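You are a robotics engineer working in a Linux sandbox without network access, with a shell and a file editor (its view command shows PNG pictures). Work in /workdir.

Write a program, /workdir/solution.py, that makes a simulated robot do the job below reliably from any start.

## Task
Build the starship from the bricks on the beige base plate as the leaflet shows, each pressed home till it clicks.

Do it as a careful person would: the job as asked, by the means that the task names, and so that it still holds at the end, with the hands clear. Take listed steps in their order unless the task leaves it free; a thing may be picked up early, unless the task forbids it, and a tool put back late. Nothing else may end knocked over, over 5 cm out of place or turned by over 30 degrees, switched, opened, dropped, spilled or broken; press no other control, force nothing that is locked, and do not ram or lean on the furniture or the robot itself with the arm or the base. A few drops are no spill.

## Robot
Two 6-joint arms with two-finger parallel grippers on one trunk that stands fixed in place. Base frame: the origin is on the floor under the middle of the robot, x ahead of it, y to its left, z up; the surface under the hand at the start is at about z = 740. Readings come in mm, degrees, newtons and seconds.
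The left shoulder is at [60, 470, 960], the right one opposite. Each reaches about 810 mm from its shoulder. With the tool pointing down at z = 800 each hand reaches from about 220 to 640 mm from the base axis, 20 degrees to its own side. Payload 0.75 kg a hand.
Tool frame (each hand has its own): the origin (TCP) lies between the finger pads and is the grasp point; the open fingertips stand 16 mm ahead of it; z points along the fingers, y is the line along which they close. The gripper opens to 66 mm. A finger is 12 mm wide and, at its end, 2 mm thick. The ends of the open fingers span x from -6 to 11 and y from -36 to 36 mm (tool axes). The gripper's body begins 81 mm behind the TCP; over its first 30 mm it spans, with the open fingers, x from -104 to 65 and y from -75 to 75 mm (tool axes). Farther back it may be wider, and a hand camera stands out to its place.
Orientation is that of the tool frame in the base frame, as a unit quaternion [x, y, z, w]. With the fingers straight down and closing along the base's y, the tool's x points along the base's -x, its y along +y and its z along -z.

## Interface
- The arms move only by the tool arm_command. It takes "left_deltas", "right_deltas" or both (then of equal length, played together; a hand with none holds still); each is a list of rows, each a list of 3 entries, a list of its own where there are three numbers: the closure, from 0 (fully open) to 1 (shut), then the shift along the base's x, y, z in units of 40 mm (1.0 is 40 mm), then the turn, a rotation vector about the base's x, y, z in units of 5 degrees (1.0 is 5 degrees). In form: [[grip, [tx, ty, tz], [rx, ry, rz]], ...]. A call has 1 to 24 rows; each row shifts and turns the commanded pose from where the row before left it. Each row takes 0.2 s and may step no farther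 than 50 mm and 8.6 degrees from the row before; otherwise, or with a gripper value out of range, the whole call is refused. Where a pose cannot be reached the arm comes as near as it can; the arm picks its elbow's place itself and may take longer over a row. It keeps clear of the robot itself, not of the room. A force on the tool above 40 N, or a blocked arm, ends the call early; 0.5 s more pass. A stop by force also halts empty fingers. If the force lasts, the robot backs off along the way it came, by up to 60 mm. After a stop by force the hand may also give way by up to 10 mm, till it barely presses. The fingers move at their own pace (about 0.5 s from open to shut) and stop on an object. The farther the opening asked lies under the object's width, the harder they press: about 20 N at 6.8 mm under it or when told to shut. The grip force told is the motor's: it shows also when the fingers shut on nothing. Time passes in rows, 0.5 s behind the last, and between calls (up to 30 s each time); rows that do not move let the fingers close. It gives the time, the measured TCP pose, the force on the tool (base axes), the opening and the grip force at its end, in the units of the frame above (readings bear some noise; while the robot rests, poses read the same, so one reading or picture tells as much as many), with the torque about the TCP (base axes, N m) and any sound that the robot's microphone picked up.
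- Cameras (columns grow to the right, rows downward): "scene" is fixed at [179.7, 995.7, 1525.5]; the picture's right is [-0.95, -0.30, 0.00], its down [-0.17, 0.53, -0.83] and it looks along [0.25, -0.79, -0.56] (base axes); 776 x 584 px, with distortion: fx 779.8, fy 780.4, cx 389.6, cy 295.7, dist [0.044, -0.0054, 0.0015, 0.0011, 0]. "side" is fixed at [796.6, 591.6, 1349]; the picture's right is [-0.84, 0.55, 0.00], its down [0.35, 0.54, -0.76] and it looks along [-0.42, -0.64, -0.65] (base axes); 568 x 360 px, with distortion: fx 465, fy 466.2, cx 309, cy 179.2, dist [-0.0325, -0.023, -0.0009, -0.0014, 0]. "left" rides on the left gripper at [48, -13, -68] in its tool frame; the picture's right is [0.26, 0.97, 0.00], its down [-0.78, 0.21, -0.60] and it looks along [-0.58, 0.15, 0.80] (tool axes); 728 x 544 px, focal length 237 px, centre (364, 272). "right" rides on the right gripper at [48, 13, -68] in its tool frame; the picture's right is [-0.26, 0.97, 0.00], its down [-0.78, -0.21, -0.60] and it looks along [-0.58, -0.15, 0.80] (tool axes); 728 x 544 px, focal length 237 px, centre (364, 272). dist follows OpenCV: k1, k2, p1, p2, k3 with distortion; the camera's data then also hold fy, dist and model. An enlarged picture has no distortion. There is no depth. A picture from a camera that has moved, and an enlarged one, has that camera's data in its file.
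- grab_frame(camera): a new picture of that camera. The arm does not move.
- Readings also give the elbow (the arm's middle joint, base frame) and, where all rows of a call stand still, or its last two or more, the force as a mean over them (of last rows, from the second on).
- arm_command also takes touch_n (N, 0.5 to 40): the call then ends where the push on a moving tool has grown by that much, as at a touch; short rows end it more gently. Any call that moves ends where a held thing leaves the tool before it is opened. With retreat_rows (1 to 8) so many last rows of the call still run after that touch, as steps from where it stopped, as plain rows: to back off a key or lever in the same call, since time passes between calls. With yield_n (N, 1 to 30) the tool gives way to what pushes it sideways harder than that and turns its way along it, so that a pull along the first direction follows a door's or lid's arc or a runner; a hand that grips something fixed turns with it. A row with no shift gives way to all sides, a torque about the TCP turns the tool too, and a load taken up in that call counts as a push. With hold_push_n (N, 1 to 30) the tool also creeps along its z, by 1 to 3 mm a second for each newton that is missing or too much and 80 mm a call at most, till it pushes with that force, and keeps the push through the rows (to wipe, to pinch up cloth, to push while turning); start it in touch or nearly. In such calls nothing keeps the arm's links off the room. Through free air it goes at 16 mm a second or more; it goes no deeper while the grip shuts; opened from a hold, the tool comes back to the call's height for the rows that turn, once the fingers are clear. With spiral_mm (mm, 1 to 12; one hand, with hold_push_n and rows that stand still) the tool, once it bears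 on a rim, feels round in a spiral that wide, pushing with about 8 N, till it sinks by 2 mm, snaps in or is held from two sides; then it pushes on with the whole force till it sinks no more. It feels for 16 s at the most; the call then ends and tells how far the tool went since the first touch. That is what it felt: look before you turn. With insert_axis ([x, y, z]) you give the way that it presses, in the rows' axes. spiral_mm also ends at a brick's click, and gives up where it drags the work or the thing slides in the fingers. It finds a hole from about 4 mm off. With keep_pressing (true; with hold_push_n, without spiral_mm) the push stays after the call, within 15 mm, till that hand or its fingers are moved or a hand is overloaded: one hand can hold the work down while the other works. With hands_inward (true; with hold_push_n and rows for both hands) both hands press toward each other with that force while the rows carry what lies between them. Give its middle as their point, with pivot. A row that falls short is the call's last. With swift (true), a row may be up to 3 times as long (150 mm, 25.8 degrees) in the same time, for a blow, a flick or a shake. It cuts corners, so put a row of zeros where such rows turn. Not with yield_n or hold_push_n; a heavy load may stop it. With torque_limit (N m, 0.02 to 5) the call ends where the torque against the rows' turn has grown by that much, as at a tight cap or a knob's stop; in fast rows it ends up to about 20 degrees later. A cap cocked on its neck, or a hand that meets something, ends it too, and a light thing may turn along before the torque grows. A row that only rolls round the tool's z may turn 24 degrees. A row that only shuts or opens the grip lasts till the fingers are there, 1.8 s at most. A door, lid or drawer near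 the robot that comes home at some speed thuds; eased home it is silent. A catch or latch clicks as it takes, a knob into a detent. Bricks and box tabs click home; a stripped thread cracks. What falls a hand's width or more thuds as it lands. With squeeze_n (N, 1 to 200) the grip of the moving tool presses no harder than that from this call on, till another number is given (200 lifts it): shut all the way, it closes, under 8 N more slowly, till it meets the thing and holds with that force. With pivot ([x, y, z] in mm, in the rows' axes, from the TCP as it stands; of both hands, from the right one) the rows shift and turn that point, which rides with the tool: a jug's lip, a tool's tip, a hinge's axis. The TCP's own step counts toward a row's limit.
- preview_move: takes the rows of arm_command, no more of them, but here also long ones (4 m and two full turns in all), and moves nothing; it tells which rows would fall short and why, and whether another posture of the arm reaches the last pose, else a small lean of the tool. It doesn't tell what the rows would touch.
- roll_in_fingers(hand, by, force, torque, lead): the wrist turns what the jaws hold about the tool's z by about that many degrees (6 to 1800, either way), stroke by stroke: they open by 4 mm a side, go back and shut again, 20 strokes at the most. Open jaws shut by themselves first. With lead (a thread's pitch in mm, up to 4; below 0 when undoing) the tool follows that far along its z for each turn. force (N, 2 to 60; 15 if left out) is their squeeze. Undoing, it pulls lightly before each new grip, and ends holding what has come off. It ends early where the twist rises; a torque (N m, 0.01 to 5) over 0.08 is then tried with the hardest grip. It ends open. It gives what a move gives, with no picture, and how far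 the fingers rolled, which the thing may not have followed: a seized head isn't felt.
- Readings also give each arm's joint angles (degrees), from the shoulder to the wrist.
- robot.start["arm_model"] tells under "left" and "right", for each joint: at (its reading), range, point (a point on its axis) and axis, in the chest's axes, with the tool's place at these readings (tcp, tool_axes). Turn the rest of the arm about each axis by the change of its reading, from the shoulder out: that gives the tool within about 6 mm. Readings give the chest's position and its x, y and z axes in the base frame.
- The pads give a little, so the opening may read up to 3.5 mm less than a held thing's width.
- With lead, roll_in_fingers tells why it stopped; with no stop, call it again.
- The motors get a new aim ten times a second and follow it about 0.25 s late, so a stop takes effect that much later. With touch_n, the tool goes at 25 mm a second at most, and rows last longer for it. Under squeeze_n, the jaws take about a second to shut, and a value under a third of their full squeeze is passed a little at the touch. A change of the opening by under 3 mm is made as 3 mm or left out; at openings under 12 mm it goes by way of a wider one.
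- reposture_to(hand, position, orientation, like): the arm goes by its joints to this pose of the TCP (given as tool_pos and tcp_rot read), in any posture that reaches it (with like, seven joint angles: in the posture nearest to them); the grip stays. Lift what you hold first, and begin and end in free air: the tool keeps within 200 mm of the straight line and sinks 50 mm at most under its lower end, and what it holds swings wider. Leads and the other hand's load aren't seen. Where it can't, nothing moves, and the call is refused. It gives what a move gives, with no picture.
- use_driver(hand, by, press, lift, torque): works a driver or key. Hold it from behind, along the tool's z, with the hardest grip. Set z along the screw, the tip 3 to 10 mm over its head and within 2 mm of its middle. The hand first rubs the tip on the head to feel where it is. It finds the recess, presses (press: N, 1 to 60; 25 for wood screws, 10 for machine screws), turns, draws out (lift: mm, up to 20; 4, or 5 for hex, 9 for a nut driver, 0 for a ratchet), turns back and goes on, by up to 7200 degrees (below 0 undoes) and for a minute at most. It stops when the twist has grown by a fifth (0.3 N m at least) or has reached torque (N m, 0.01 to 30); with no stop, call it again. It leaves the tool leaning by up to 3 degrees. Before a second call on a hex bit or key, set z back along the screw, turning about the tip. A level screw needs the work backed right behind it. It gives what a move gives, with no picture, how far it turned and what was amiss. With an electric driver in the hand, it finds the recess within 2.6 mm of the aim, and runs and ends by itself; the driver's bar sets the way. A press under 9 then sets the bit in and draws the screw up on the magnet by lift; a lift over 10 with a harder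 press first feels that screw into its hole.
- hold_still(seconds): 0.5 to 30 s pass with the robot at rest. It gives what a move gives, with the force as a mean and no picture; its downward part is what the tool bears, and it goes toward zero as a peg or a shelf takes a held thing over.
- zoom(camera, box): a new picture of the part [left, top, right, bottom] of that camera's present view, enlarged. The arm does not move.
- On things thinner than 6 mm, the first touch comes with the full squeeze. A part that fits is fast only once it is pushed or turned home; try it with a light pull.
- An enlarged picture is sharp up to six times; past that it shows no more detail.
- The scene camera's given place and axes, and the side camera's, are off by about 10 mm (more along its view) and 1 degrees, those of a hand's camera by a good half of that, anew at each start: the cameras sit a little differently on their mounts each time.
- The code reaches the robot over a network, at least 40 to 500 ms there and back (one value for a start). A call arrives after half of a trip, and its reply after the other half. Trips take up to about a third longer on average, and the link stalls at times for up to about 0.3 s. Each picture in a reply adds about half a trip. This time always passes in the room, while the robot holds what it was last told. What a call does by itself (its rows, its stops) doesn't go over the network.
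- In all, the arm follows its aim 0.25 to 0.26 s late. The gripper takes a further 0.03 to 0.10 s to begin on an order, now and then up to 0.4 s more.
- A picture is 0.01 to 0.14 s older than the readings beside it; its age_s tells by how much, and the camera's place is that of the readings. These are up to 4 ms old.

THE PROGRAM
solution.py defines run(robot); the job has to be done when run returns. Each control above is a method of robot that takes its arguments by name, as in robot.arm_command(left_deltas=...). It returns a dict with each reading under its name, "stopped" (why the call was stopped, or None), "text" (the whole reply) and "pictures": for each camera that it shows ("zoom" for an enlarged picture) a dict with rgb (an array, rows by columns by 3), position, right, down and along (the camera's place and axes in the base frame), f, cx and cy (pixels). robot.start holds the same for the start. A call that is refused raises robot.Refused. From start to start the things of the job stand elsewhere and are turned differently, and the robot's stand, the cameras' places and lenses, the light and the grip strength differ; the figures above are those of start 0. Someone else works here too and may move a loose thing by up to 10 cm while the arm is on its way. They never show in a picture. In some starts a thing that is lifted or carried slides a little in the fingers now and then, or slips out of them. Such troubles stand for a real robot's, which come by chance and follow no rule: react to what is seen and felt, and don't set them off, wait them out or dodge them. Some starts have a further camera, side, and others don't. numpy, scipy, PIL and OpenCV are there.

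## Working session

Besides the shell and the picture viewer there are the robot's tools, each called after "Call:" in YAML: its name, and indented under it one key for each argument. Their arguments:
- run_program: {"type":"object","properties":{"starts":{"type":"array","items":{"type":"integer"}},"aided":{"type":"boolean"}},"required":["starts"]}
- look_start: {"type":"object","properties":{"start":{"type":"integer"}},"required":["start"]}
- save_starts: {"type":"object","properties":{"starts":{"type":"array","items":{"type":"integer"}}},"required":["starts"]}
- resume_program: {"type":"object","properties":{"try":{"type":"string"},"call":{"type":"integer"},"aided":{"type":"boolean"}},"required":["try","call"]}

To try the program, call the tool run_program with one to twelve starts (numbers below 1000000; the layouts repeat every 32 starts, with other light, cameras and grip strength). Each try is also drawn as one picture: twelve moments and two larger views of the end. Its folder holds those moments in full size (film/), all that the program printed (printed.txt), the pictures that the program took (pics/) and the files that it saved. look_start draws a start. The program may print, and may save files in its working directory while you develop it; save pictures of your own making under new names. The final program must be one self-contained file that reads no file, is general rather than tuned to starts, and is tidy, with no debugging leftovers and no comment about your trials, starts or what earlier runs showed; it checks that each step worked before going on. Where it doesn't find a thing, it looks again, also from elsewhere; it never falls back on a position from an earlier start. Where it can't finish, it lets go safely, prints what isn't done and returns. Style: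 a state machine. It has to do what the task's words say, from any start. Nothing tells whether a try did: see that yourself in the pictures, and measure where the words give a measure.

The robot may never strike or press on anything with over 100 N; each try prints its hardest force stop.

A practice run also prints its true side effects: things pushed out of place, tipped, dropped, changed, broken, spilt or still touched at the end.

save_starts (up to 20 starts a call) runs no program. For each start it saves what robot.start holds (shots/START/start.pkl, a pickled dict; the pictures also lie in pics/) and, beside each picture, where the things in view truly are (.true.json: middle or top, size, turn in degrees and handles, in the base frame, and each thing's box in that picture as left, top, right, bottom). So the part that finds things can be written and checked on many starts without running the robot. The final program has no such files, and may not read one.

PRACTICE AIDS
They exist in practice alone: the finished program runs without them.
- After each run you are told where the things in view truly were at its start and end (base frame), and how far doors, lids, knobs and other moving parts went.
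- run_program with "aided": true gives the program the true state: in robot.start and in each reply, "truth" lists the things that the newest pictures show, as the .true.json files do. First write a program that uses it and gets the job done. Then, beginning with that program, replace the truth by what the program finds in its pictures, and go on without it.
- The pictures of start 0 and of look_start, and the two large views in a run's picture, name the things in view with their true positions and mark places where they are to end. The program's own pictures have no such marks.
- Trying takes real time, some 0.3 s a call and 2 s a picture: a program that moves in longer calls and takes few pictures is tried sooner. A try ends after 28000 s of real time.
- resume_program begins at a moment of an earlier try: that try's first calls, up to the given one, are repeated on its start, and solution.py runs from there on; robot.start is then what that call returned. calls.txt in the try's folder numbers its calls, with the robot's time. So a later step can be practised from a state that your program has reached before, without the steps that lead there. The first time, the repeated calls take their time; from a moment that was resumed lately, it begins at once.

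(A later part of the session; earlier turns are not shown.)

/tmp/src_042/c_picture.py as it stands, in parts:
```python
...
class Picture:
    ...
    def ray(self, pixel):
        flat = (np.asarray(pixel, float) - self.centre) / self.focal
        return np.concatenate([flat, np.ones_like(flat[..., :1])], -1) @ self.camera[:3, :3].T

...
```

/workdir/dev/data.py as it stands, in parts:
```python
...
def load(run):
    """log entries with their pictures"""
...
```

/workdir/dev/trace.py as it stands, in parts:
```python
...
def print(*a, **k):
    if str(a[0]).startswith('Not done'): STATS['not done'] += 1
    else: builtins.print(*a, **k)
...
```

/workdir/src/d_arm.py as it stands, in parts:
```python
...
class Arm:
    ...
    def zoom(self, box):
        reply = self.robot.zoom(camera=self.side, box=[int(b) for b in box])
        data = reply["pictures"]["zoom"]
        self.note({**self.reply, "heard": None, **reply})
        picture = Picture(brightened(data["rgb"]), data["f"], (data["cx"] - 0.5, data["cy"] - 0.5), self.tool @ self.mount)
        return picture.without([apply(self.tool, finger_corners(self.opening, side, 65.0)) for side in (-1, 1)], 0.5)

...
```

View /workdir/runs/044_start301/film.png

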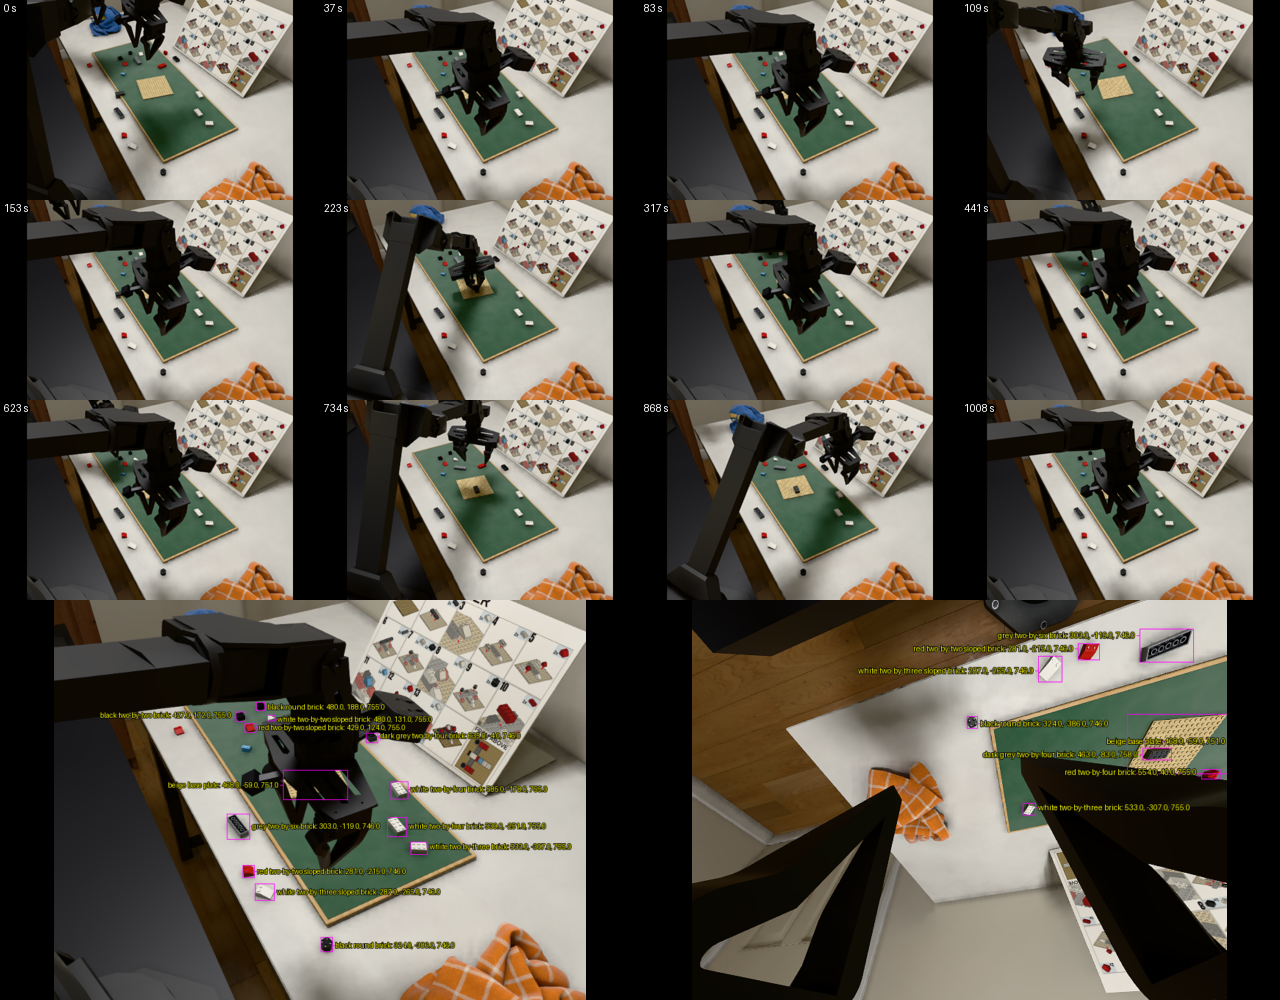

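```bash
cd /workdir; cat src/g_plan.py
```

```text
# ---------------------------------------------------------------------------
# Choosing grips, and places to put a brick down. All choices are rated by costs.
# ---------------------------------------------------------------------------

TILTS = np.arange(-35, 51, 5)               # of the hand as it takes a brick
DROP_TILTS = np.arange(-45, 66, 5)          # and as it lets one go; the steepest need a small fall
GRIP_HEIGHT = 3.8           # of the fingertips above the bottom of a brick that is to be pressed on
LOOK_OPENING, RELEASE_OPENING, TAMP_OPENING = 44.0, 24.0, 6.4
SET_DOWN, ROOMY, FLIP, TOUCHING, AWKWARD, HOPELESS = 7.0, 8.0, 14.0, 20.0, 50.0, 100.0
LEAN = np.array([9.0, 7.0])         # the roll and pitch with which a brick comes down on one corner
CORNERS = np.array([(1, 1), (1, -1), (-1, 1), (-1, -1)])


def pivot_of(shape, corner):
    """The point of a brick's underside about which it leans toward a corner."""
    return np.r_[corner * (shape.high[:2] - 3), -HEIGHT / 2]


def leaning(shape, corner, share=1.0):
    """The pose of a brick that leans toward a corner, in the frame of the upright one."""
    rotation, pivot = turn(share * np.r_[LEAN * corner[::-1] * (-1, 1), 0]), pivot_of(shape, corner)
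    return pose(rotation, pivot - rotation @ pivot)


def tips_pose(tilt):
    """The tool at heading 0, with the lowest corner of its tips at z = 0 and the pads' hold over the origin."""
    rotation = tool_rotation(0, tilt)
    tips = TIP_CORNERS @ rotation.T
    return pose(rotation, [0.09 * tilt - tips[:, 0].mean(), 0, -tips[:, 2].min()])


TIPS_POSES = np.array([tips_pose(tilt) for tilt in TILTS])


def tilt_cost(tools):
    tilt = np.degrees(np.arccos((-tools[..., 2, 2]).clip(-1, 1)))
    return 0.04 * tilt + 0.0013 * tilt ** 2


def likeness(tools, tool):
    """From 1 for poses that are turned like the tool to 0 for quite different ones."""
    return np.exp(4 * (dot(tools[:, :3, :3], tool[:3, :3]).sum(1) - 3))


def yawed(angles):
    return np.array([pose(turn(Z * angle)) for angle in angles])


def closing_axes(shape, down):
    """The level axes along which a resting brick can be taken, each with its cost."""
    if shape.form == "round" and abs(down[2]) > 0.9:
        return [(turn(Z * angle) @ Y, 0.0) for angle in range(0, 180, 15)]
    if shape.form == "round":
        return [(unit(np.cross(down, Z)), 0.0), (Z, 2.0)]
    axes = (Y, 0.0), (Z, 2.0), (X, 6.0 if shape.form == "slope" else float(shape.length > 2))
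    return [(unit(axis - down * (axis @ down)), cost + 10 * abs(axis @ down)) for axis, cost in axes if abs(axis @ down) < 0.7]


@functools.lru_cache(64)
def usual_grips(shape, down):
    """Ways to hold a resting brick: the tool's poses in the brick's frame, the points that they hold, and costs."""
    down, rows = np.array(down), []
    for (axis, cost), sign in itertools.product(closing_axes(shape, down), (1, -1)):
        frame = np.c_[np.cross(down, sign * axis), sign * axis, -down]
        low, high = (shape.extremes @ frame).min(0), (shape.extremes @ frame).max(0)
        tall, lengthwise = high[2] - low[2], shape.form == "slope" and axis[0] > 0.7
        middle = np.r_[shape.studs.mean(0), 0] if axis[2] > 0.9 else shape.middle + lengthwise * Z * (LIP - HEIGHT) / 2
        base = pose(frame, frame @ (middle @ frame[:, 0], (low[1] + high[1]) / 2, low[2]))
        heights = {2.2: 1, GRIP_HEIGHT: 0} if tall < 13 else {tall / 2 - 3.5: 0, tall - 5.5: 4}
        if lengthwise and abs(down[2]) > 0.7:
            heights = {LIP - 2: 1}
        offsets = [d for d in (0, 2, -2, 4.5, -4.5, 9, -9) if abs(d) < (high[0] - low[0]) / 2 - 3.5]
        for height, offset in itertools.product(heights, offsets):
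            hold = base @ pose(None, (offset, 0, height))
            rows += [(hold @ tips, hold[:3, 3], cost + 0.15 * abs(offset) + heights[height]) for tips in TIPS_POSES]
    return [np.array(column) for column in zip(*rows)]


@functools.cache
def odd_grips(shape):
    """The same for want of room or reach: from any side, on any part of two opposite faces."""
    axes = [Z, -Z] + [turn(Z * angle) @ X for angle in range(0, 360, 30 if shape.form == "round" else 90)]
    grid, rows = np.mgrid[-26:27, 0:1, -26:27].reshape(3, -1).T, []
    for axis, spin in itertools.product(axes, range(0, 360, 10)):
        rotation, sides = turn_onto(Y, axis) @ turn(Y * spin), np.sort(shape.corners @ axis)[[0, -1]]
        across, along = grid[shape.contains((grid + sides[:, None, None] * Y) @ rotation.T, 0.3).all(0)].T[::2]
        for x, depth in itertools.product(range(across.min() + 1, across.max(), 2), (3, 4.5, 6.5, 9)):
            covered = along[np.abs(across - x) < 5]
            bite = np.count_nonzero(covered < covered.min() + depth - 1.2)
            hold = rotation @ (x, STUD_HEIGHT / 2 * axis[2], covered.min() + depth)
            rows.append((pose(rotation, hold - rotation @ TIPS), hold,
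                         4 + 180 / bite + 0.3 * np.linalg.norm(hold - shape.mass_centre)))
    return [np.array(column) for column in zip(*rows)]


def grips_for(brick, odd):
    """Ways to take a brick as it lies. The open fingers may come down twisted against it, and more level than it
    is: they turn it as they close. Returns the grips, and for each way its grip's index, the pose in which the
    fingers come down, the opening and a cost."""
    shape, up, rows = brick.shape, brick.pose[2, :3], []
    sets = [odd_grips(shape)] if odd else [usual_grips(shape, tuple(down.round(6))) for down in near_downs(shape, -up)]
    held, holds, costs = (np.concatenate(column) for column in zip(*sets))
    held, holds, costs = (column[held[:, :3, 2] @ up < -0.4] for column in (held, holds, costs))
    closing = held[:, :3, 1]
    widths, slants = np.ptp(closing @ shape.extremes.T, axis=1), np.degrees(np.arcsin((closing @ up).clip(-1, 1)))
    most_twist = np.where(widths > 20, 15, 45) * (shape.form != "round")
    for share, twist in itertools.product((0.0, 0.5, 1.0), range(-45, 46, 15)):
        k = np.flatnonzero((abs(twist) <= most_twist) & (np.abs(slants) >= 8 * (share > 0)))
        if len(k):
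            roll, askew = share * slants[k], held[k]
            turns = Rotation.from_rotvec(roll[:, None] * unit(np.cross(up, closing[k])), degrees=True).as_matrix()
            askew[:, :3, 3] -= holds[k]
            askew[:, :3] = turn(up * twist) @ turns @ askew[:, :3]
            askew[:, :3, 3] += holds[k]
            openings = (widths[k] + 10 * np.sin(np.radians(abs(twist)))) / np.cos(np.radians(twist)) + 0.15 * np.abs(roll) + 9
            risk = 0.14 * abs(twist) + (0.004 if shape.length > 3 else 0.012) * twist ** 2 + 0.4 * np.abs(roll)
            rows.append((k, askew, openings, costs[k] + risk))
    return held, *(np.concatenate(column) for column in zip(*rows))


def flips_left(shape, downs):
    """How many times a brick that rests this way has to be turned over till it stands upright."""
    x, y, z = np.moveaxis(downs, -1, 0)
    if shape.form == "slope":
        return np.select([z < -0.9, x < -0.9, (x > 0.3) & (np.abs(y) < 0.5)], [0, 1, 1.9], 2.2)
    return np.select([z < -0.9, z < 0.5], [0, 1 + 0.1 * (shape.length - 2) * np.abs(x)], 2)


def tipping(brick, grips):
    """For grips and each of the DROP_TILTS: the flips that are left once the brick is let go, and the cost of
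    putting it down like that."""
    rotations, which = np.unique(grips[:, :3, :3].round(4), axis=0, return_inverse=True)
    tools = np.array([tool_rotation(0, tilt) for tilt in range(DROP_TILTS[0] - 10, DROP_TILTS[-1] + 11, 5)])
    downs = np.einsum("gij,tj->gti", rotations, -tools[:, 2])
    rested = roll_out(brick.shape, downs)
    flips = flips_left(brick.shape, rested)
    risk = np.lib.stride_tricks.sliding_window_view(flips, 5, axis=1) @ [0.15, 0.25, 0.2, 0.25, 0.15]
    tumble = 0.1 * np.maximum(np.degrees(np.arccos(dot(downs, rested).clip(-1, 1))) - 3, 0) + tilt_cost(tools)
    steep = 0.3 * np.abs(DROP_TILTS - DROP_TILTS.clip(TILTS[0], TILTS[-1]))
    costs = (SET_DOWN + 4 * brick.moves + tumble[:, 2:-2] + steep
             + FLIP * (1 + 0.2 * brick.moves) * np.maximum(risk, flips[:, 2:-2]))
    return flips[which.ravel(), 2:-2], costs[which.ravel()]


def best_few(grips, costs):
    """The grips that are among the best, and their costs; of those that are turned alike, only one."""
    order = np.argsort(costs)
    best = order[np.unique(grips[order, :3, :3].round(2), axis=0, return_index=True)[1]]
    best = best[costs[best] < min(costs.min() + 6, HOPELESS)]
    return grips[best], costs[best]


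def least_cost(ways):
    return min(costs.min(initial=HOPELESS / 2) for _, costs in ways)


def turning_grips(brick, down):
    """The best few grips with which a brick that rests this way can be turned over, and their costs above the least."""
    grips, _, costs = usual_grips(brick.shape, tuple(down.round(6)))
    flips, tip_costs = tipping(brick, grips)
    costs = costs + np.where(flips < flips_left(brick.shape, down) - 0.5, tip_costs, HOPELESS).min(1)
    return best_few(grips, costs - costs.min())


def bearing_points(shape):
    """Where the fingertips can press on a brick's top, the middle first, and the normal of the surface there."""
    middle, reach = -2.7 * (shape.name == "2x2 slope"), 4.7 * (shape.length - 2)
    planes = shape.outer[shape.outer[:, 2] > 0.05]
    for x in dict.fromkeys((middle, middle - reach, middle + reach)):
        heights = -(planes[:, 3] + planes[:, 0] * x) / planes[:, 2]
        yield np.r_[x, 0, heights.min()], planes[heights.argmin(), :3]


def with_room(costs, relief, tools, openings):
    """The costs with what the hand's want of room adds; those that are far from the best are dropped."""
    order, result = np.argsort(costs), np.full(len(costs), np.inf)
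    for chosen in np.split(order, range(500, len(order), 500)):
        chosen = chosen[costs[chosen] < min(result.min(), HOPELESS)]
        if len(chosen):
            result[chosen] = costs[chosen] + relief.costs(tools[chosen], np.broadcast_to(openings, len(costs))[chosen])
    return result


@dataclass
class Plan:
    """How a brick is taken, and for which part (None if it is only in the way)."""
    arm: Arm
    brick: Brick
    part: Part
    held: np.ndarray
    askew: np.ndarray
    opening: float
    cost: float
    cramped: bool


@dataclass
class Touch:
    """A way to press on a brick with the fingertips: the tool's pose on the plate, and its point that bears."""
    arm: Arm
    tool: np.ndarray
    point: np.ndarray
    on_slope: bool
    cost: float


class Planner:
    def __init__(self, scene, arms):
        self.scene, self.arms = scene, arms
        self.failed = []        # tool poses at which the part that is due hasn't gone on

    def plate_cost(self, plate):
        """How awkward the parts that are still to come are to reach with the plate at this pose."""
        cells = np.array([plate @ shifted(part.cell, Z * (GRIP_HEIGHT - HEIGHT / 2))
                          for part in LEAFLET if part not in self.scene.built])
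        tools = cells[:, None] @ (yawed((0, 180))[:, None] @ TIPS_POSES[TILTS <= 45]).reshape(-1, 4, 4)
        costs = np.min([arm.chain.strain(tools) for arm in self.arms], axis=0) + 3 * tilt_cost(tools)
        return (costs.min(1).clip(max=TOUCHING) ** 2).mean() ** 0.5

    def lay_out(self):
        """The best of the plate's four turns, and a pose close to that where the arms reach all parts well."""
        start, options = levelled(self.scene.plate), []
        relief = Relief(self.scene.ground, start[:3, 3], self.scene.solids())
        rim = PLATE.points[~PLATE.detail] * (1.05, 1.05, 0)
        shifts = [np.zeros(3)] + [turn(Z * direction) @ X * length for direction in range(0, 360, 45) for length in (12, 24)]
        for shift, yaw in itertools.product(shifts, (0, 8, -8, 15, -15)):
            moved = nudged(start, np.r_[shift, 0, 0, yaw])
            in_the_way = np.abs(relief.gaps(apply(moved, rim), relief.heights) - PLATE_THICKNESS).max() > 2
            effort = 0.04 * np.linalg.norm(shift) + 0.06 * abs(yaw) + (0.7 + 3 * in_the_way) * bool(yaw or shift.any())
            options += [(self.plate_cost(moved @ quarter) + effort, start @ quarter, moved @ quarter)
                        for quarter in yawed((0, 90, 180, 270))]
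        return min(options, key=lambda option: option[0])[1:]

    def leanings(self, arm, grips, part, cell):
        """For each corner and grip, the tool's pose with the brick leaning on that corner, and its cost.
        The low corner has to be at the far end from a part that the brick abuts."""
        leans = np.array([shifted(leaning(part.shape, corner), Z) for corner in CORNERS])
        tools = levelled(self.scene.plate) @ cell @ leans[:, None] @ grips
        blocked = CORNERS @ (self.scene.away_from_neighbour(part) @ cell[:3, :2]) < -0.5
        return tools, np.where(blocked[:, None], np.inf, arm.chain.strain(tools) + 0.5 * tilt_cost(tools))

    def low_corners(self, arm, held, part, cell):
        """The corners on which the held brick can come down, the best first."""
        tools, costs = (column[:, 0] for column in self.leanings(arm, inverse(held)[None], part, cell))
        costs = costs + self.scene.relief(tools[0, :3, 3]).costs(tools, arm.opening + 1.5)
        return [CORNERS[k] for k in np.argsort(costs) if costs[k] <= costs.min() + 4]

    def crowding(self, tools, part):
        """For poses of the tool on the plate: how closely the fingers that hold a part pass the one that it abuts."""
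        away, body = self.scene.away_from_neighbour(part), apply(part.cell, part.shape.corners)
        corners = np.hstack([finger_corners(2 * part.shape.high[1], side).reshape(2, 4, 3) for side in (-1, 1)])
        tips, backs = (ends @ tools[:, :3, :3].swapaxes(1, 2) + tools[:, None, :3, 3] for ends in corners)
        share = ((body[:, 2].max() - tips[..., 2]) / np.maximum(backs - tips, 1e-3)[..., 2]).clip(0, 1)
        gaps = (tips @ away + share * np.minimum((backs - tips) @ away, 0)).min(1) - (body @ away).min()
        return 3 * away.any() * np.square((1.8 - gaps).clip(0, 2.5))

    def placing(self, arm, grips, part):
        """For each grip, the cost of pressing the part on with it, and the brick's pose on the plate."""
        shape, plate = part.shape, levelled(self.scene.plate)
        tips = grips[:, :3] @ np.c_[TIP_CORNERS, np.ones(2)].T
        tilt = np.degrees(np.arctan2(-grips[:, 2, 0], -grips[:, 2, 2]))
        hold = tips.mean(2) + 0.09 * tilt[:, None] * np.cross(Z, grips[:, :3, 1]) - shape.middle
        quality = (np.square(tips[:, 2].min(1) + HEIGHT / 2 - GRIP_HEIGHT) + 0.15 * dot(hold[:, :2], hold[:, :2])
                   + np.square(grips[:, 2, 1] / 0.05) + np.square(grips[:, 0, 1] / 0.05) * (shape.symmetry < 4)
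                   + 0.5 * np.maximum(-8 - tilt, 0))
        cells = part.cell @ yawed(range(0, 360, 360 // shape.symmetry))
        on_plate = (cells[:, None] @ grips).reshape(-1, 4, 4)
        tools = plate @ on_plate
        leaned = np.concatenate([self.leanings(arm, grips, part, cell)[1].min(0) for cell in cells])
        costs = (np.tile(quality, len(cells)) + arm.chain.strain(tools) + 3 * tilt_cost(tools) + 0.4 * leaned
                 + self.crowding(on_plate, part) + sum(4 * likeness(tools, failed) for failed in self.failed))
        costs = with_room(costs, self.scene.relief(tools[0, :3, 3]), tools, RELEASE_OPENING).reshape(len(cells), -1)
        return costs.min(0), cells[costs.argmin(0)]

    def touches(self, arm, shape, cell, relief):
        """The best way to press on each of the bearing points of a brick that sits on the plate."""
        plate, yaws = levelled(self.scene.plate), yawed(range(0, 360, 90 if shape.symmetry == 4 else 180))
        turns = (yaws[:, None] @ TIPS_POSES[np.abs(TILTS) >= 10]).reshape(-1, 4, 4)
        for place, normal in bearing_points(shape):
            points = TIP_CORNERS[(normal @ turns[:, :3, :3] @ TIP_CORNERS.T).argmin(1)]
            turns[:, :3, 3] = place - np.einsum("nij,nj->ni", turns[:, :3, :3], points)
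            tools = shifted(plate, Z * 2) @ cell @ turns
            costs = (arm.chain.strain(tools) + tilt_cost(tools) + relief.costs(tools, TAMP_OPENING)
                     - 3 * likeness(tools, arm.tool))
            k = costs.argmin()
            yield Touch(arm, cell @ turns[k], points[k], normal[2] < 0.99, costs[k])

    def tampings(self, arm, part, cell, others):
        """Ways to press on a part, and then on those of the others that lie bare, each with its forces."""
        plate = levelled(self.scene.plate)
        relief = Relief(self.scene.ground, plate[:3, 3], [(part.shape, plate @ cell), *self.scene.solids()])
        own = list(self.touches(arm, part.shape, cell, relief))
        rest = [touch for other in sorted(others, key=lambda other: np.linalg.norm(other.cell[:3, 3] - cell[:3, 3]))
                for touch in self.touches(arm, other.shape, other.cell, relief) if touch.cost < TOUCHING]
        return ([(own[0], (24, 33))] + [(touch, (33, 46)) for touch in own[1:] + own[:1]]
                + [(touch, (24,)) for touch in rest[:6]])

    def last_touch(self, part, at_hand):
        """A way to press on a level spot of a built part; None if the hand has no easy access to one."""
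        relief = self.scene.relief(self.scene.plate[:3, 3])
        return next((touch for arm in sorted(self.arms, key=lambda arm: arm is not at_hand)
                     for touch in self.touches(arm, part.shape, part.cell, relief)
                     if touch.cost < ROOMY and not touch.on_slope), None)

    def picking(self, brick, part, at_hand=None, inertia=0.0):
        """The best way to take a brick: to press it on at once, or to put it down in a better attitude.
        With inertia, the arm at hand is preferred as it stands."""
        relief, plans = self.scene.relief(brick.pose[:3, 3], brick), []
        least_placing = least_cost(self.good_grips(brick.shape, part))
        for odd in (False, True):
            held, index, askew, openings, extra = grips_for(brick, odd)
            set_down = tipping(brick, held)[1].min(1) + least_placing
            tools = brick.pose @ askew
            extra += tilt_cost(tools) + sum(8 * likeness(tools, failed) for failed in brick.failed)
            if at_hand is not None:
                extra += 2 * inertia * np.clip(3 - dot(tools[:, :3, :3], at_hand.tool[:3, :3]).sum(1), 0, 0.3) ** 0.5
            for arm in self.arms:
                after = set_down if odd or part is None else np.minimum(set_down, self.placing(arm, held, part)[0])
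                costs = extra + after[index] + arm.chain.strain(tools) + inertia * (arm is not at_hand)
                with_hand = with_room(costs, relief, tools, openings)
                k = with_hand.argmin()
                plans.append(Plan(arm, brick, part, held[index[k]], askew[k], openings[k], with_hand[k],
                                  with_hand[k] > costs[k] + TOUCHING))
            plan = min(plans, key=lambda plan: plan.cost)
            if plan.cost < AWKWARD and not plan.cramped:
                break
        return plan

    def in_the_way(self, brick, part):
        """The loose bricks that keep the hand from the best grip on this one."""
        loose, self.scene.bricks = self.scene.bricks, []
        plan, self.scene.bricks = self.picking(brick, part), loose
        hand = apply(brick.pose @ plan.askew, HAND + plan.opening / 2 * np.outer(HAND_OPENS, Y))
        return [other for other in loose if other is not brick and other.shape.contains(apply(inverse(other.pose), hand), 12).any()]

    def good_grips(self, shape, part):
        """For each arm, the best few grips on an upright brick, and the costs of pressing it on as the part."""
        grips, _, costs = usual_grips(shape, (0, 0, -1))
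        return [best_few(grips, costs if part is None else self.placing(arm, grips, part)[0]) for arm in self.arms]

    def outlook(self, ways, rested, places):
        """The cost of taking a brick that rests in these poses about these places, in one of each arm's ways."""
        result = np.full((len(places), len(rested)), HOPELESS / 2)
        for arm, (grips, costs) in zip(self.arms, ways):
            tools = np.tile(rested[:, None] @ grips, (len(places), 1, 1, 1, 1))
            tools[..., :3, 3] += places[:, None, None]
            result = np.minimum(result, (costs + arm.chain.strain(tools) + tilt_cost(tools)).min(2, initial=np.inf))
        return result

    def want_of_height(self, tools, low):
        """By how much the tool has to be raised at these poses for the hand's low points to clear the ground."""
        points = HAND[low] @ tools[..., :3, :3].swapaxes(-1, -2) + tools[..., None, :3, 3]
        pixels = np.int32(Chart.pixel(points)).clip(0, np.subtract(self.scene.ground.shape[::-1], 1))
        return (self.scene.ground[pixels[..., 1], pixels[..., 0]] + 1.2 * HAND_MARGINS[low] - points[..., 2]).max(-1, initial=0)

    def setting_down(self, arm, brick, held, part):
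        """The best way to put down a brick that sits in the hand like this: its cost and the tool's pose."""
        shape, yaws = brick.shape, yawed(range(0, 360, 15))
        places, room = self.scene.free_spots()
        costs = (0.15 * np.maximum(shape.high[0] + 28 - room, 0) + 1000 * (room < shape.high[0] + 8)
                 + 0.004 * np.linalg.norm(places - arm.tool[:3, 3], axis=1) + 1.5 * (places[:, 2] < BOARD_Z)
                 + 0.006 * np.abs(places[:, 1]) + 1000 * (np.linalg.norm(places - arm.chain.shoulder, axis=1) > 720))
        chosen = np.argsort(costs)[:200]
        places, costs = places[chosen], costs[chosen]
        flips, tip_costs = (column[0] for column in tipping(brick, inverse(held)[None]))
        upright, tools, totals = self.good_grips(shape, part), [], []
        for k in np.argsort(tip_costs)[:5]:
            level = pose(tool_rotation(0, DROP_TILTS[k]))
            level[:3, 3] -= np.r_[(level @ held)[:2, 3], apply(level @ held, shape.extremes)[:, 2].min()]
            tool = np.tile(yaws @ level, (len(places), 1, 1, 1))
            tool[..., :3, 3] += places[:, None]
            fall = self.want_of_height(tool, apply(level, HAND)[:, 2] < 1.2 * HAND_MARGINS)
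            tool[..., 2, 3] += fall
            rotation = at_rest(shape, (level @ held)[:3, :3])
            rested = yaws @ pose(rotation, -Z * (shape.extremes @ rotation[2]).min())
            later = (self.outlook([turning_grips(brick, -rotation[2])] * 2, rested, places) + least_cost(upright)
                     if flips[k] else self.outlook(upright, rested, places))
            tools.append(tool.reshape(-1, 4, 4))
            totals.append((costs[:, None] + later + arm.chain.strain(tool) + 0.5 * fall).ravel() + tip_costs[k])
        tools = np.concatenate(tools)
        totals = np.concatenate(totals) + sum(4 * likeness(tools, failed) for failed in brick.failed)
        best = np.argsort(totals)[:30]
        totals = [totals[k] + self.scene.relief(tools[k, :3, 3]).costs(tools[k, None], arm.opening + 12)[0] for k in best]
        return min(totals), tools[best[np.argmin(totals)]]
```

```bash
cd /workdir; cat dev/see.py; ls runs/044_start301/pics | sed -n '1,426p' | grep png | tr '\n' ' ' | cut -c1-3500; cat runs/044_start301/pics/$(ls runs/044_start301/pics | grep json | sed -n 60p)
```

```text
"""see.py RUN_START n1 n2 ... : pictures of a run with the fits drawn in"""
from env import *
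def parts_of(m): return [(PLATE,np.eye(4))]+[(LEAFLET[k].shape,LEAFLET[k].cell) for k in m['before']['built']]
def overlay(m,plain=False):
    p=picture_of(m); im=np.clip(p.rgb[...,::-1],0,255).astype(np.uint8).copy()
    if plain: return im
    if 'plate' in m: draw(p,parts_of(m),m['plate'],im,(255,255,0))
    if 'fit' in m: draw(p.unmasked(),[(SHAPES[m['before']['brick'][1]],np.eye(4))],m['fit'],im)
    if m.get('found'): draw(p,[(SHAPES[m['found'][1]],np.eye(4))],m['found'][2],im)
    if 'spot' in m: cv2.circle(im,tuple(np.int32(p.project(m['spot']))),4,(0,255,255),1)
    return im
def metas(name): return {m['n']:m for m in run_pics('/workdir/runs/'+name)}
if __name__=='__main__':
    ims=[];L=[]; plain='-p' in sys.argv; cols=3; scale=0.66
    for a in sys.argv[1:]:
        if a.startswith('-c'): cols=int(a[2:]); scale=min(1,2/cols)
        elif a=='-p': pass
        elif '_' in a: M=metas(a); run=a
        else: m=M[int(a)]; ims.append(overlay(m,plain)); L.append('%s %s %s'%(run.split('start')[1],a,m['tag']))
    mont(ims,'/tmp/v.png',cols,scale,L)
000_left.png 000_right.png 000_scene.png 000_side.png 006_zoom.png 009_zoom.png 012_zoom.png 014_zoom.png 017_zoom.png 020_zoom.png 022_zoom.png 025_zoom.png 030_zoom.png 033_zoom.png 035_zoom.png 038_zoom.png 040_zoom.png 043_zoom.png 045_zoom.png 048_zoom.png 050_zoom.png 053_zoom.png 055_zoom.png 058_zoom.png 061_zoom.png 064_zoom.png 066_zoom.png 069_zoom.png 071_zoom.png 074_zoom.png 076_zoom.png 077_zoom.png 078_zoom.png 080_zoom.png 083_zoom.png 084_zoom.png 087_zoom.png 088_zoom.png 089_zoom.png 090_zoom.png 094_zoom.png 095_zoom.png 096_zoom.png 098_zoom.png 099_zoom.png 100_zoom.png 103_zoom.png 104_zoom.png 105_zoom.png 106_zoom.png 109_zoom.png 110_zoom.png 112_zoom.png 116_zoom.png 121_zoom.png 124_zoom.png 128_zoom.png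 131_zoom.png 135_zoom.png 137_zoom.png 143_zoom.png 145_zoom.png 146_zoom.png 149_zoom.png 150_zoom.png 153_zoom.png 154_zoom.png 156_zoom.png 157_zoom.png 159_zoom.png 160_zoom.png 162_zoom.png 163_zoom.png 168_zoom.png 178_zoom.png 182_zoom.png 185_zoom.png 187_zoom.png 189_zoom.png 191_zoom.png 196_zoom.png 198_zoom.png 206_zoom.png 212_zoom.png 214_zoom.png 219_zoom.png 221_zoom.png 228_zoom.png 234_zoom.png 236_zoom.png 240_zoom.png 242_zoom.png 250_zoom.png 255_zoom.png 259_zoom.png 262_zoom.png 267_zoom.png 269_zoom.png 271_zoom.png 273_zoom.png 275_zoom.png 277_zoom.png 279_zoom.png 283_zoom.png 285_zoom.png 287_zoom.png 289_zoom.png 291_zoom.png 293_zoom.png 296_zoom.png 298_zoom.png 300_zoom.png 304_zoom.png 306_zoom.png 309_zoom.png 311_zoom.png 313_zoom.png 315_zoom.png 317_zoom.png 320_zoom.png 322_zoom.png 325_zoom.png 327_zoom.png 329_zoom.png 331_zoom.png 334_zoom.png 337_zoom.png 339_zoom.png 342_zoom.png 344_zoom.png 346_zoom.png 348_zoom.png 350_zoom.png 352_zoom.png 354_zoom.png 357_zoom.png 361_zoom.png 364_zoom.png 366_zoom.png 368_zoom.png 370_zoom.png 372_zoom.png 374_zoom.png 376_zoom.png 378_zoom.png 381_zoom.png 385_zoom.png 387_zoom.png 389_zoom.png 391_zoom.png 393_zoom.png 395_zoom.png 397_zoom.png 401_zoom.png 403_zoom.png 405_zoom.png 407_zoom.png 409_zoom.png 411_zoom.png 413_zoom.png 415_zoom.png 417_zoom.png 422_zoom.png 424_zoom.png 426_zoom.png 428_zoom.png 430_zoom.png 432_zoom.png 434_zoom.png 437_zoom.png 439_zoom.png 441_zoom.png 443_zoom.png 446_zoom.png 448_zoom.png 451_zoom.png 453_zoom.png 456_zoom.png 458_zoom.png 460_zoom.png 462_zoom.png 464_zoom.png 466_zoom.png 469_zoom.png 471_zoom.png 473_zoom.png 477_zoom.png 479_zoom.png 481_zoom.png 483_zoom.png 485_zoom.png 487_zoom.png 490_zoom.png 492_zoom.png 494_zoom.png 496_zoom.png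 498_zoom.png 502_zoom.png 504_zoom.png 506_zoom.png 508_zoom.png 510_zoom.png 513_zoom.png 515_zoom.png 518_zoom.png 520_zoom.png 522_zoom.png 524_zoom.png 526_zoom.png 528_zoom.png 530_zoom.png 532_zoom.png 534_zoom.png 
{"position": [303.0, -15.4, 836.2], "right": [0.4703, 0.8823, -0.0214], "down": [0.7075, -0.3625, 0.6067], "along": [0.5274, -0.3005, -0.7946], "f": 863.5, "cx": 422.2, "cy": 412.1, "age_s": 0.112}
```

```bash
cd /workdir; cat > /tmp/w/where.py <<'EOF'
import sys, json, glob, numpy as np
run=sys.argv[1]
for f in sorted(glob.glob(f'/workdir/runs/{run}/pics/*zoom.json')):
    d=json.load(open(f)); 
    import PIL.Image as I
    w,h=I.open(f[:-4]+'png').size
    p=np.array(d['position']); ray=np.array(d['along'])+np.array(d['right'])*(w/2-d['cx'])/d['f']+np.array(d['down'])*(h/2-d['cy'])/d['f']
    t=(750-p[2])/ray[2]; q=p+t*ray
    print(f.split('/')[-1][:3], np.int32(p), '->', np.int32(q[:2]), int(d['f']), end=' | ')
EOF
python3 /tmp/w/where.py 044_start301 | cut -c1-9000; cat dev/mont.py
```

```text
006 [ 254  387 1047] -> [406 442] 558 | 009 [ 254 -387 1048] -> [ 407 -441] 558 | 012 [ 373 -121 1093] -> [718  -7] 237 | 014 [ 405 -133 1036] -> [443 -84] 528 | 017 [397 -68 956] -> [450 -53] 514 | 020 [ 463 -149  948] -> [465 -83] 587 | 022 [ 357 -174  934] -> [438 -84] 583 | 025 [ 426 -105  930] -> [457 -70] 481 | 030 [ 373  118 1093] -> [717   5] 237 | 033 [ 380   60 1005] -> [447 -55] 601 | 035 [471  83 916] -> [477 -25] 509 | 038 [329 -32 923] -> [435 -60] 575 | 040 [362  73 934] -> [441 -54] 654 | 043 [397  28 909] -> [443 -60] 518 | 045 [ 256  178 1083] -> [292 125] 499 | 048 [ 410  169 1085] -> [450 133] 522 | 050 [ 475  187 1040] -> [623 140] 450 | 053 [ 535  449 1073] -> [614 449] 492 | 055 [ 412  450 1082] -> [459 453] 489 | 058 [ 252  452 1084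] -> [302 455] 496 | 061 [ 248 -454 1080] -> [ 282 -462] 494 | 064 [ 409 -452 1082] -> [ 439 -464] 490 | 066 [ 517 -453 1064] -> [ 593 -461] 499 | 069 [ 477 -193 1037] -> [ 609 -164] 459 | 071 [ 417 -175 1075] -> [ 445 -153] 510 | 074 [ 262 -181 1079] -> [ 292 -149] 498 | 076 [ 252 -223  978] -> [339 -49] 1358 | 077 [ 252 -223  978] -> [ 293 -123] 883 | 078 [ 252 -223  977] -> [ 288 -212] 795 | 080 [ 252 -223  977] -> [ 312 -249] 803 | 083 [ 244 -403  978] -> [ 309 -388] 928 | 084 [ 244 -403  978] -> [ 332 -353] 1066 | 087 [ 477 -306  982] -> [ 522 -309] 772 | 088 [ 477 -306  982] -> [ 521 -251] 795 | 089 [ 477 -305  983] -> [ 584 -183] 1265 | 090 [ 477 -305  983] -> [ 592 -368] 1216 | 094 [474 159 982] -> [547  27] 975 | 095 [474 159 982] -> [633  57] 1415 | 096 [474 159 982] -> [492  81] 854 | 098 [474 159 982] -> [605 126] 1143 | 099 [474 159 982] -> [522 152] 781 | 100 [474 159 982] -> [505 114] 846 | 103 [421 257 978] -> [583 290] 1316 | 104 [421 257 978] -> [438 145] 822 | 105 [421 257 978] -> [431 102] 771 | 106 [421 257 978] -> [470 181] 754 | 109 [241 305 980] -> [289 197] 838 | 110 [241 305 980] -> [328 277] 810 | 112 [327 142 985] -> [387  64] 806 | 116 [300 -96 920] -> [326 -57] 538 | 121 [518 308 912] -> [577 281] 737 | 124 [424 152 915] -> [463 104] 558 | 128 [ 235 -303  910] -> [ 264 -266] 558 | 131 [302 -16 866] -> [326 -39] 529 | 135 [303 -15 847] -> [340 -44] 928 | 137 [303 -15 836] -> [339 -44] 863 | 143 [303 -14 863] -> [353 -53] 908 | 145 [ 424 -131  859] -> [461 -90] 483 | 146 [ 424 -131  859] -> [483 -70] 909 | 149 [ 424 -131  833] -> [ 454 -119] 449 | 150 [ 424 -131  833] -> [469 -84] 909 | 153 [ 426 -130  832] -> [ 455 -116] 454 | 154 [ 426 -130  832] -> [472 -82] 909 | 156 [ 443 -121  840] -> [ 463 -115] 428 | 157 [ 443 -121  840] -> [472 -83] 909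 | 159 [ 443 -121  840] -> [ 463 -116] 426 | 160 [ 443 -121  840] -> [471 -83] 909 | 162 [ 443 -121  840] -> [ 463 -116] 425 | 163 [ 443 -121  840] -> [471 -83] 909 | 168 [ 442 -121  880] -> [473 -85] 487 | 178 [ 444 -119  886] -> [474 -84] 492 | 182 [545  68 811] -> [614  76] 418 | 185 [ 454  121 1032] -> [614  61] 452 | 187 [535 138 884] -> [610  68] 682 | 189 [526  90 870] -> [607  11] 728 | 191 [468 163 868] -> [492 134] 566 | 196 [467 161 845] -> [493 126] 597 | 198 [467 161 835] -> [493 128] 541 | 206 [469 160 863] -> [503 111] 583 | 212 [421  93 873] -> [449  72] 447 | 214 [507 205 866] -> [526 170] 621 | 219 [507 204 848] -> [524 158] 1415 | 221 [509 203 837] -> [524 159] 1418 | 228 [507 205 860] -> [528 146] 1415 | 234 [431 126 870] -> [468 132] 594 | 236 [433 126 867] -> [472 133] 686 | 240 [432 127 846] -> [480 133] 1427 | 242 [433 126 833] -> [480 135] 1418 | 250 [432 126 863] -> [495 137] 1415 | 255 [430 127 872] -> [466 131] 591 | 259 [617  45 867] -> [628   1] 556 | 262 [558  62 796] -> [602  17] 579 | 267 [ 405 -120  952] -> [446 -62] 481 | 269 [ 250 -455 1082] -> [ 284 -461] 506 | 271 [ 408 -456 1079] -> [ 439 -462] 492 | 273 [ 516 -455 1067] -> [ 593 -462] 503 | 275 [ 491 -233 1040] -> [ 597 -163] 497 | 277 [ 422 -196 1079] -> [ 447 -154] 470 | 279 [ 278 -207 1080] -> [ 305 -172] 460 | 283 [ 273  202 1085] -> [307 151] 459 | 285 [ 422  189 1086] -> [456 131] 477 | 287 [ 491  228 1045] -> [613 141] 494 | 289 [ 535  451 1075] -> [615 449] 499 | 291 [ 412  451 1083] -> [458 452] 490 | 293 [ 253  453 1086] -> [303 453] 505 | 296 [416  39 908] -> [431 -47] 623 | 298 [439  39 887] -> [454 -69] 675 | 300 [455  37 871] -> [472 -80] 722 | 304 [ 406 -120  951] -> [447 -62] 479 | 306 [ 251 -450 1081] -> [ 284 -466] 494 | 309 [ 406 -451 1082] -> [ 438 -466] 487 | 311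 [ 516 -452 1064] -> [ 594 -462] 497 | 313 [ 473 -153 1038] -> [ 605 -163] 471 | 315 [ 413 -153 1076] -> [ 448 -169] 485 | 317 [ 252 -152 1080] -> [ 289 -168] 485 | 320 [ 245  145 1085] -> [287 145] 485 | 322 [ 405  144 1085] -> [450 147] 483 | 325 [ 466  142 1046] -> [609 141] 479 | 327 [ 537  447 1071] -> [617 450] 492 | 329 [ 412  445 1083] -> [458 454] 486 | 331 [ 251  448 1088] -> [301 457] 496 | 334 [ 408 -139  921] -> [423 -93] 563 | 337 [ 429 -159  919] -> [ 443 -114] 546 | 339 [ 445 -171  921] -> [ 460 -127] 537 | 342 [ 279 -435  909] -> [ 304 -395] 550 | 344 [ 487 -359  916] -> [ 513 -318] 537 | 346 [ 268 -332  909] -> [ 280 -289] 546 | 348 [ 489 -308  916] -> [ 512 -267] 531 | 350 [ 272 -283  907] -> [ 280 -241] 544 | 352 [ 544 -245  915] -> [ 569 -197] 544 | 354 [ 299 -189  908] -> [ 306 -145] 578 | 357 [ 579 -147  827] -> [618 -45] 838 | 361 [451  56 909] -> [539  36] 764 | 364 [324  88 915] -> [380  55] 704 | 366 [396  87 921] -> [458  63] 759 | 368 [354 136 918] -> [416 119] 737 | 370 [515 128 901] -> [595 128] 658 | 372 [402 141 914] -> [464 128] 686 | 374 [352 179 917] -> [412 168] 679 | 376 [403 190 920] -> [463 188] 644 | 378 [229 216 912] -> [282 188] 716 | 381 [517 274 918] -> [569 283] 551 | 385 [ 408 -120  954] -> [449 -61] 486 | 387 [ 248 -453 1082] -> [ 283 -463] 500 | 389 [ 406 -452 1081] -> [ 438 -464] 489 | 391 [ 516 -453 1066] -> [ 593 -462] 502 | 393 [ 477 -194 1040] -> [ 609 -164] 461 | 395 [ 414 -175 1075] -> [ 444 -154] 514 | 397 [ 260 -181 1080] -> [ 291 -149] 499 | 401 [ 253  177 1086] -> [288 128] 496 | 403 [ 411  168 1085] -> [450 134] 520 | 405 [ 475  187 1043] -> [623 141] 454 | 407 [ 537  449 1073] -> [616 450] 494 | 409 [ 413  449 1082] -> [459 453] 489 | 411 [ 253  451 1086] -> [302 455] 499 | 413 [369  13 913] -> [411 -55] 555 |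 415 [384  -1 904] -> [428 -77] 558 | 417 [395  -4 889] -> [449 -90] 586 | 422 [ 406 -121  952] -> [447 -62] 478 | 424 [ 249 -457 1082] -> [ 283 -461] 505 | 426 [ 407 -456 1082] -> [ 439 -462] 493 | 428 [ 517 -456 1066] -> [ 595 -461] 500 | 430 [ 491 -234 1042] -> [ 597 -164] 502 | 432 [ 424 -195 1078] -> [ 449 -153] 470 | 434 [ 278 -207 1081] -> [ 305 -172] 463 | 437 [ 274  205 1084] -> [308 151] 461 | 439 [ 423  190 1085] -> [457 132] 473 | 441 [ 492  228 1043] -> [614 140] 490 | 443 [ 537  451 1071] -> [616 449] 496 | 446 [ 412  450 1082] -> [459 451] 492 | 448 [ 251  453 1086] -> [301 453] 504 | 451 [358 -88 921] -> [416 -69] 757 | 453 [ 380 -106  918] -> [441 -89] 777 | 456 [ 397 -117  919] -> [ 458 -106] 750 | 458 [ 260 -368  908] -> [ 301 -385] 548 | 460 [ 465 -292  915] -> [ 512 -308] 566 | 462 [ 220 -277  908] -> [ 275 -269] 731 | 464 [ 460 -244  915] -> [ 511 -256] 599 | 466 [ 220 -237  907] -> [ 269 -216] 705 | 469 [ 514 -175  914] -> [ 567 -185] 623 | 471 [ 242 -148  908] -> [ 288 -117] 655 | 473 [494 -27 846] -> [616  -6] 772 | 477 [518 143 901] -> [550  65] 571 | 479 [383 138 915] -> [400  85] 553 | 481 [452 143 920] -> [469  90] 541 | 483 [409 196 914] -> [426 146] 526 | 485 [569 225 895] -> [607 153] 562 | 487 [453 201 912] -> [474 153] 518 | 490 [402 241 917] -> [423 191] 533 | 492 [448 257 919] -> [473 207] 534 | 494 [290 267 911] -> [304 218] 548 | 496 [543 346 917] -> [576 301] 541 | 498 [556  61 798] -> [603  15] 579 | 502 [ 404 -120  953] -> [446 -61] 482 | 504 [ 250 -450 1082] -> [ 284 -465] 496 | 506 [ 408 -451 1082] -> [ 439 -466] 487 | 508 [ 516 -451 1064] -> [ 593 -461] 497 | 510 [ 473 -152 1041] -> [ 606 -164] 474 | 513 [ 414 -153 1077] -> [ 448 -170] 487 | 515 [ 255 -151 1079] -> [ 291 -169] 488 | 518 [ 245  145 1091] -> [286 147] 487 | 520 [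 405  145 1089] -> [450 149] 488 | 522 [ 465  144 1051] -> [606 142] 489 | 524 [ 536  445 1077] -> [617 452] 502 | 526 [ 413  446 1085] -> [460 457] 490 | 528 [ 253  448 1087] -> [303 459] 499 | 530 [329 -26 916] -> [404 -79] 709 | 532 [338 -46 905] -> [ 425 -105] 737 | 534 [343 -53 888] -> [ 445 -116] 826 | 
import sys, cv2, numpy as np
def mont(ims,out,cols=2,scale=1.0,labels=None):
    ims=[cv2.imread(i) if isinstance(i,str) else i for i in ims]
    h=max(i.shape[0] for i in ims); w=max(i.shape[1] for i in ims)
    h=int(h*scale); w=int(w*scale)
    rows=(len(ims)+cols-1)//cols
    W=np.zeros((rows*h,cols*w,3),np.uint8)
    for k,i in enumerate(ims):
        i=cv2.resize(i,None,fx=scale,fy=scale,interpolation=cv2.INTER_AREA if scale<1 else cv2.INTER_CUBIC)[:h,:w].copy()
        if labels: cv2.putText(i,str(labels[k]),(3,13),0,0.45,(0,0,0),3); cv2.putText(i,str(labels[k]),(3,13),0,0.45,(0,255,255),1)
        W[(k//cols)*h:(k//cols)*h+i.shape[0],(k%cols)*w:(k%cols)*w+i.shape[1]]=i
    cv2.imwrite(out,W)
if __name__=='__main__':
    mont(sys.argv[4:],sys.argv[1],int(sys.argv[2]),float(sys.argv[3]),[f.split('/')[-1] for f in sys.argv[4:]])
```

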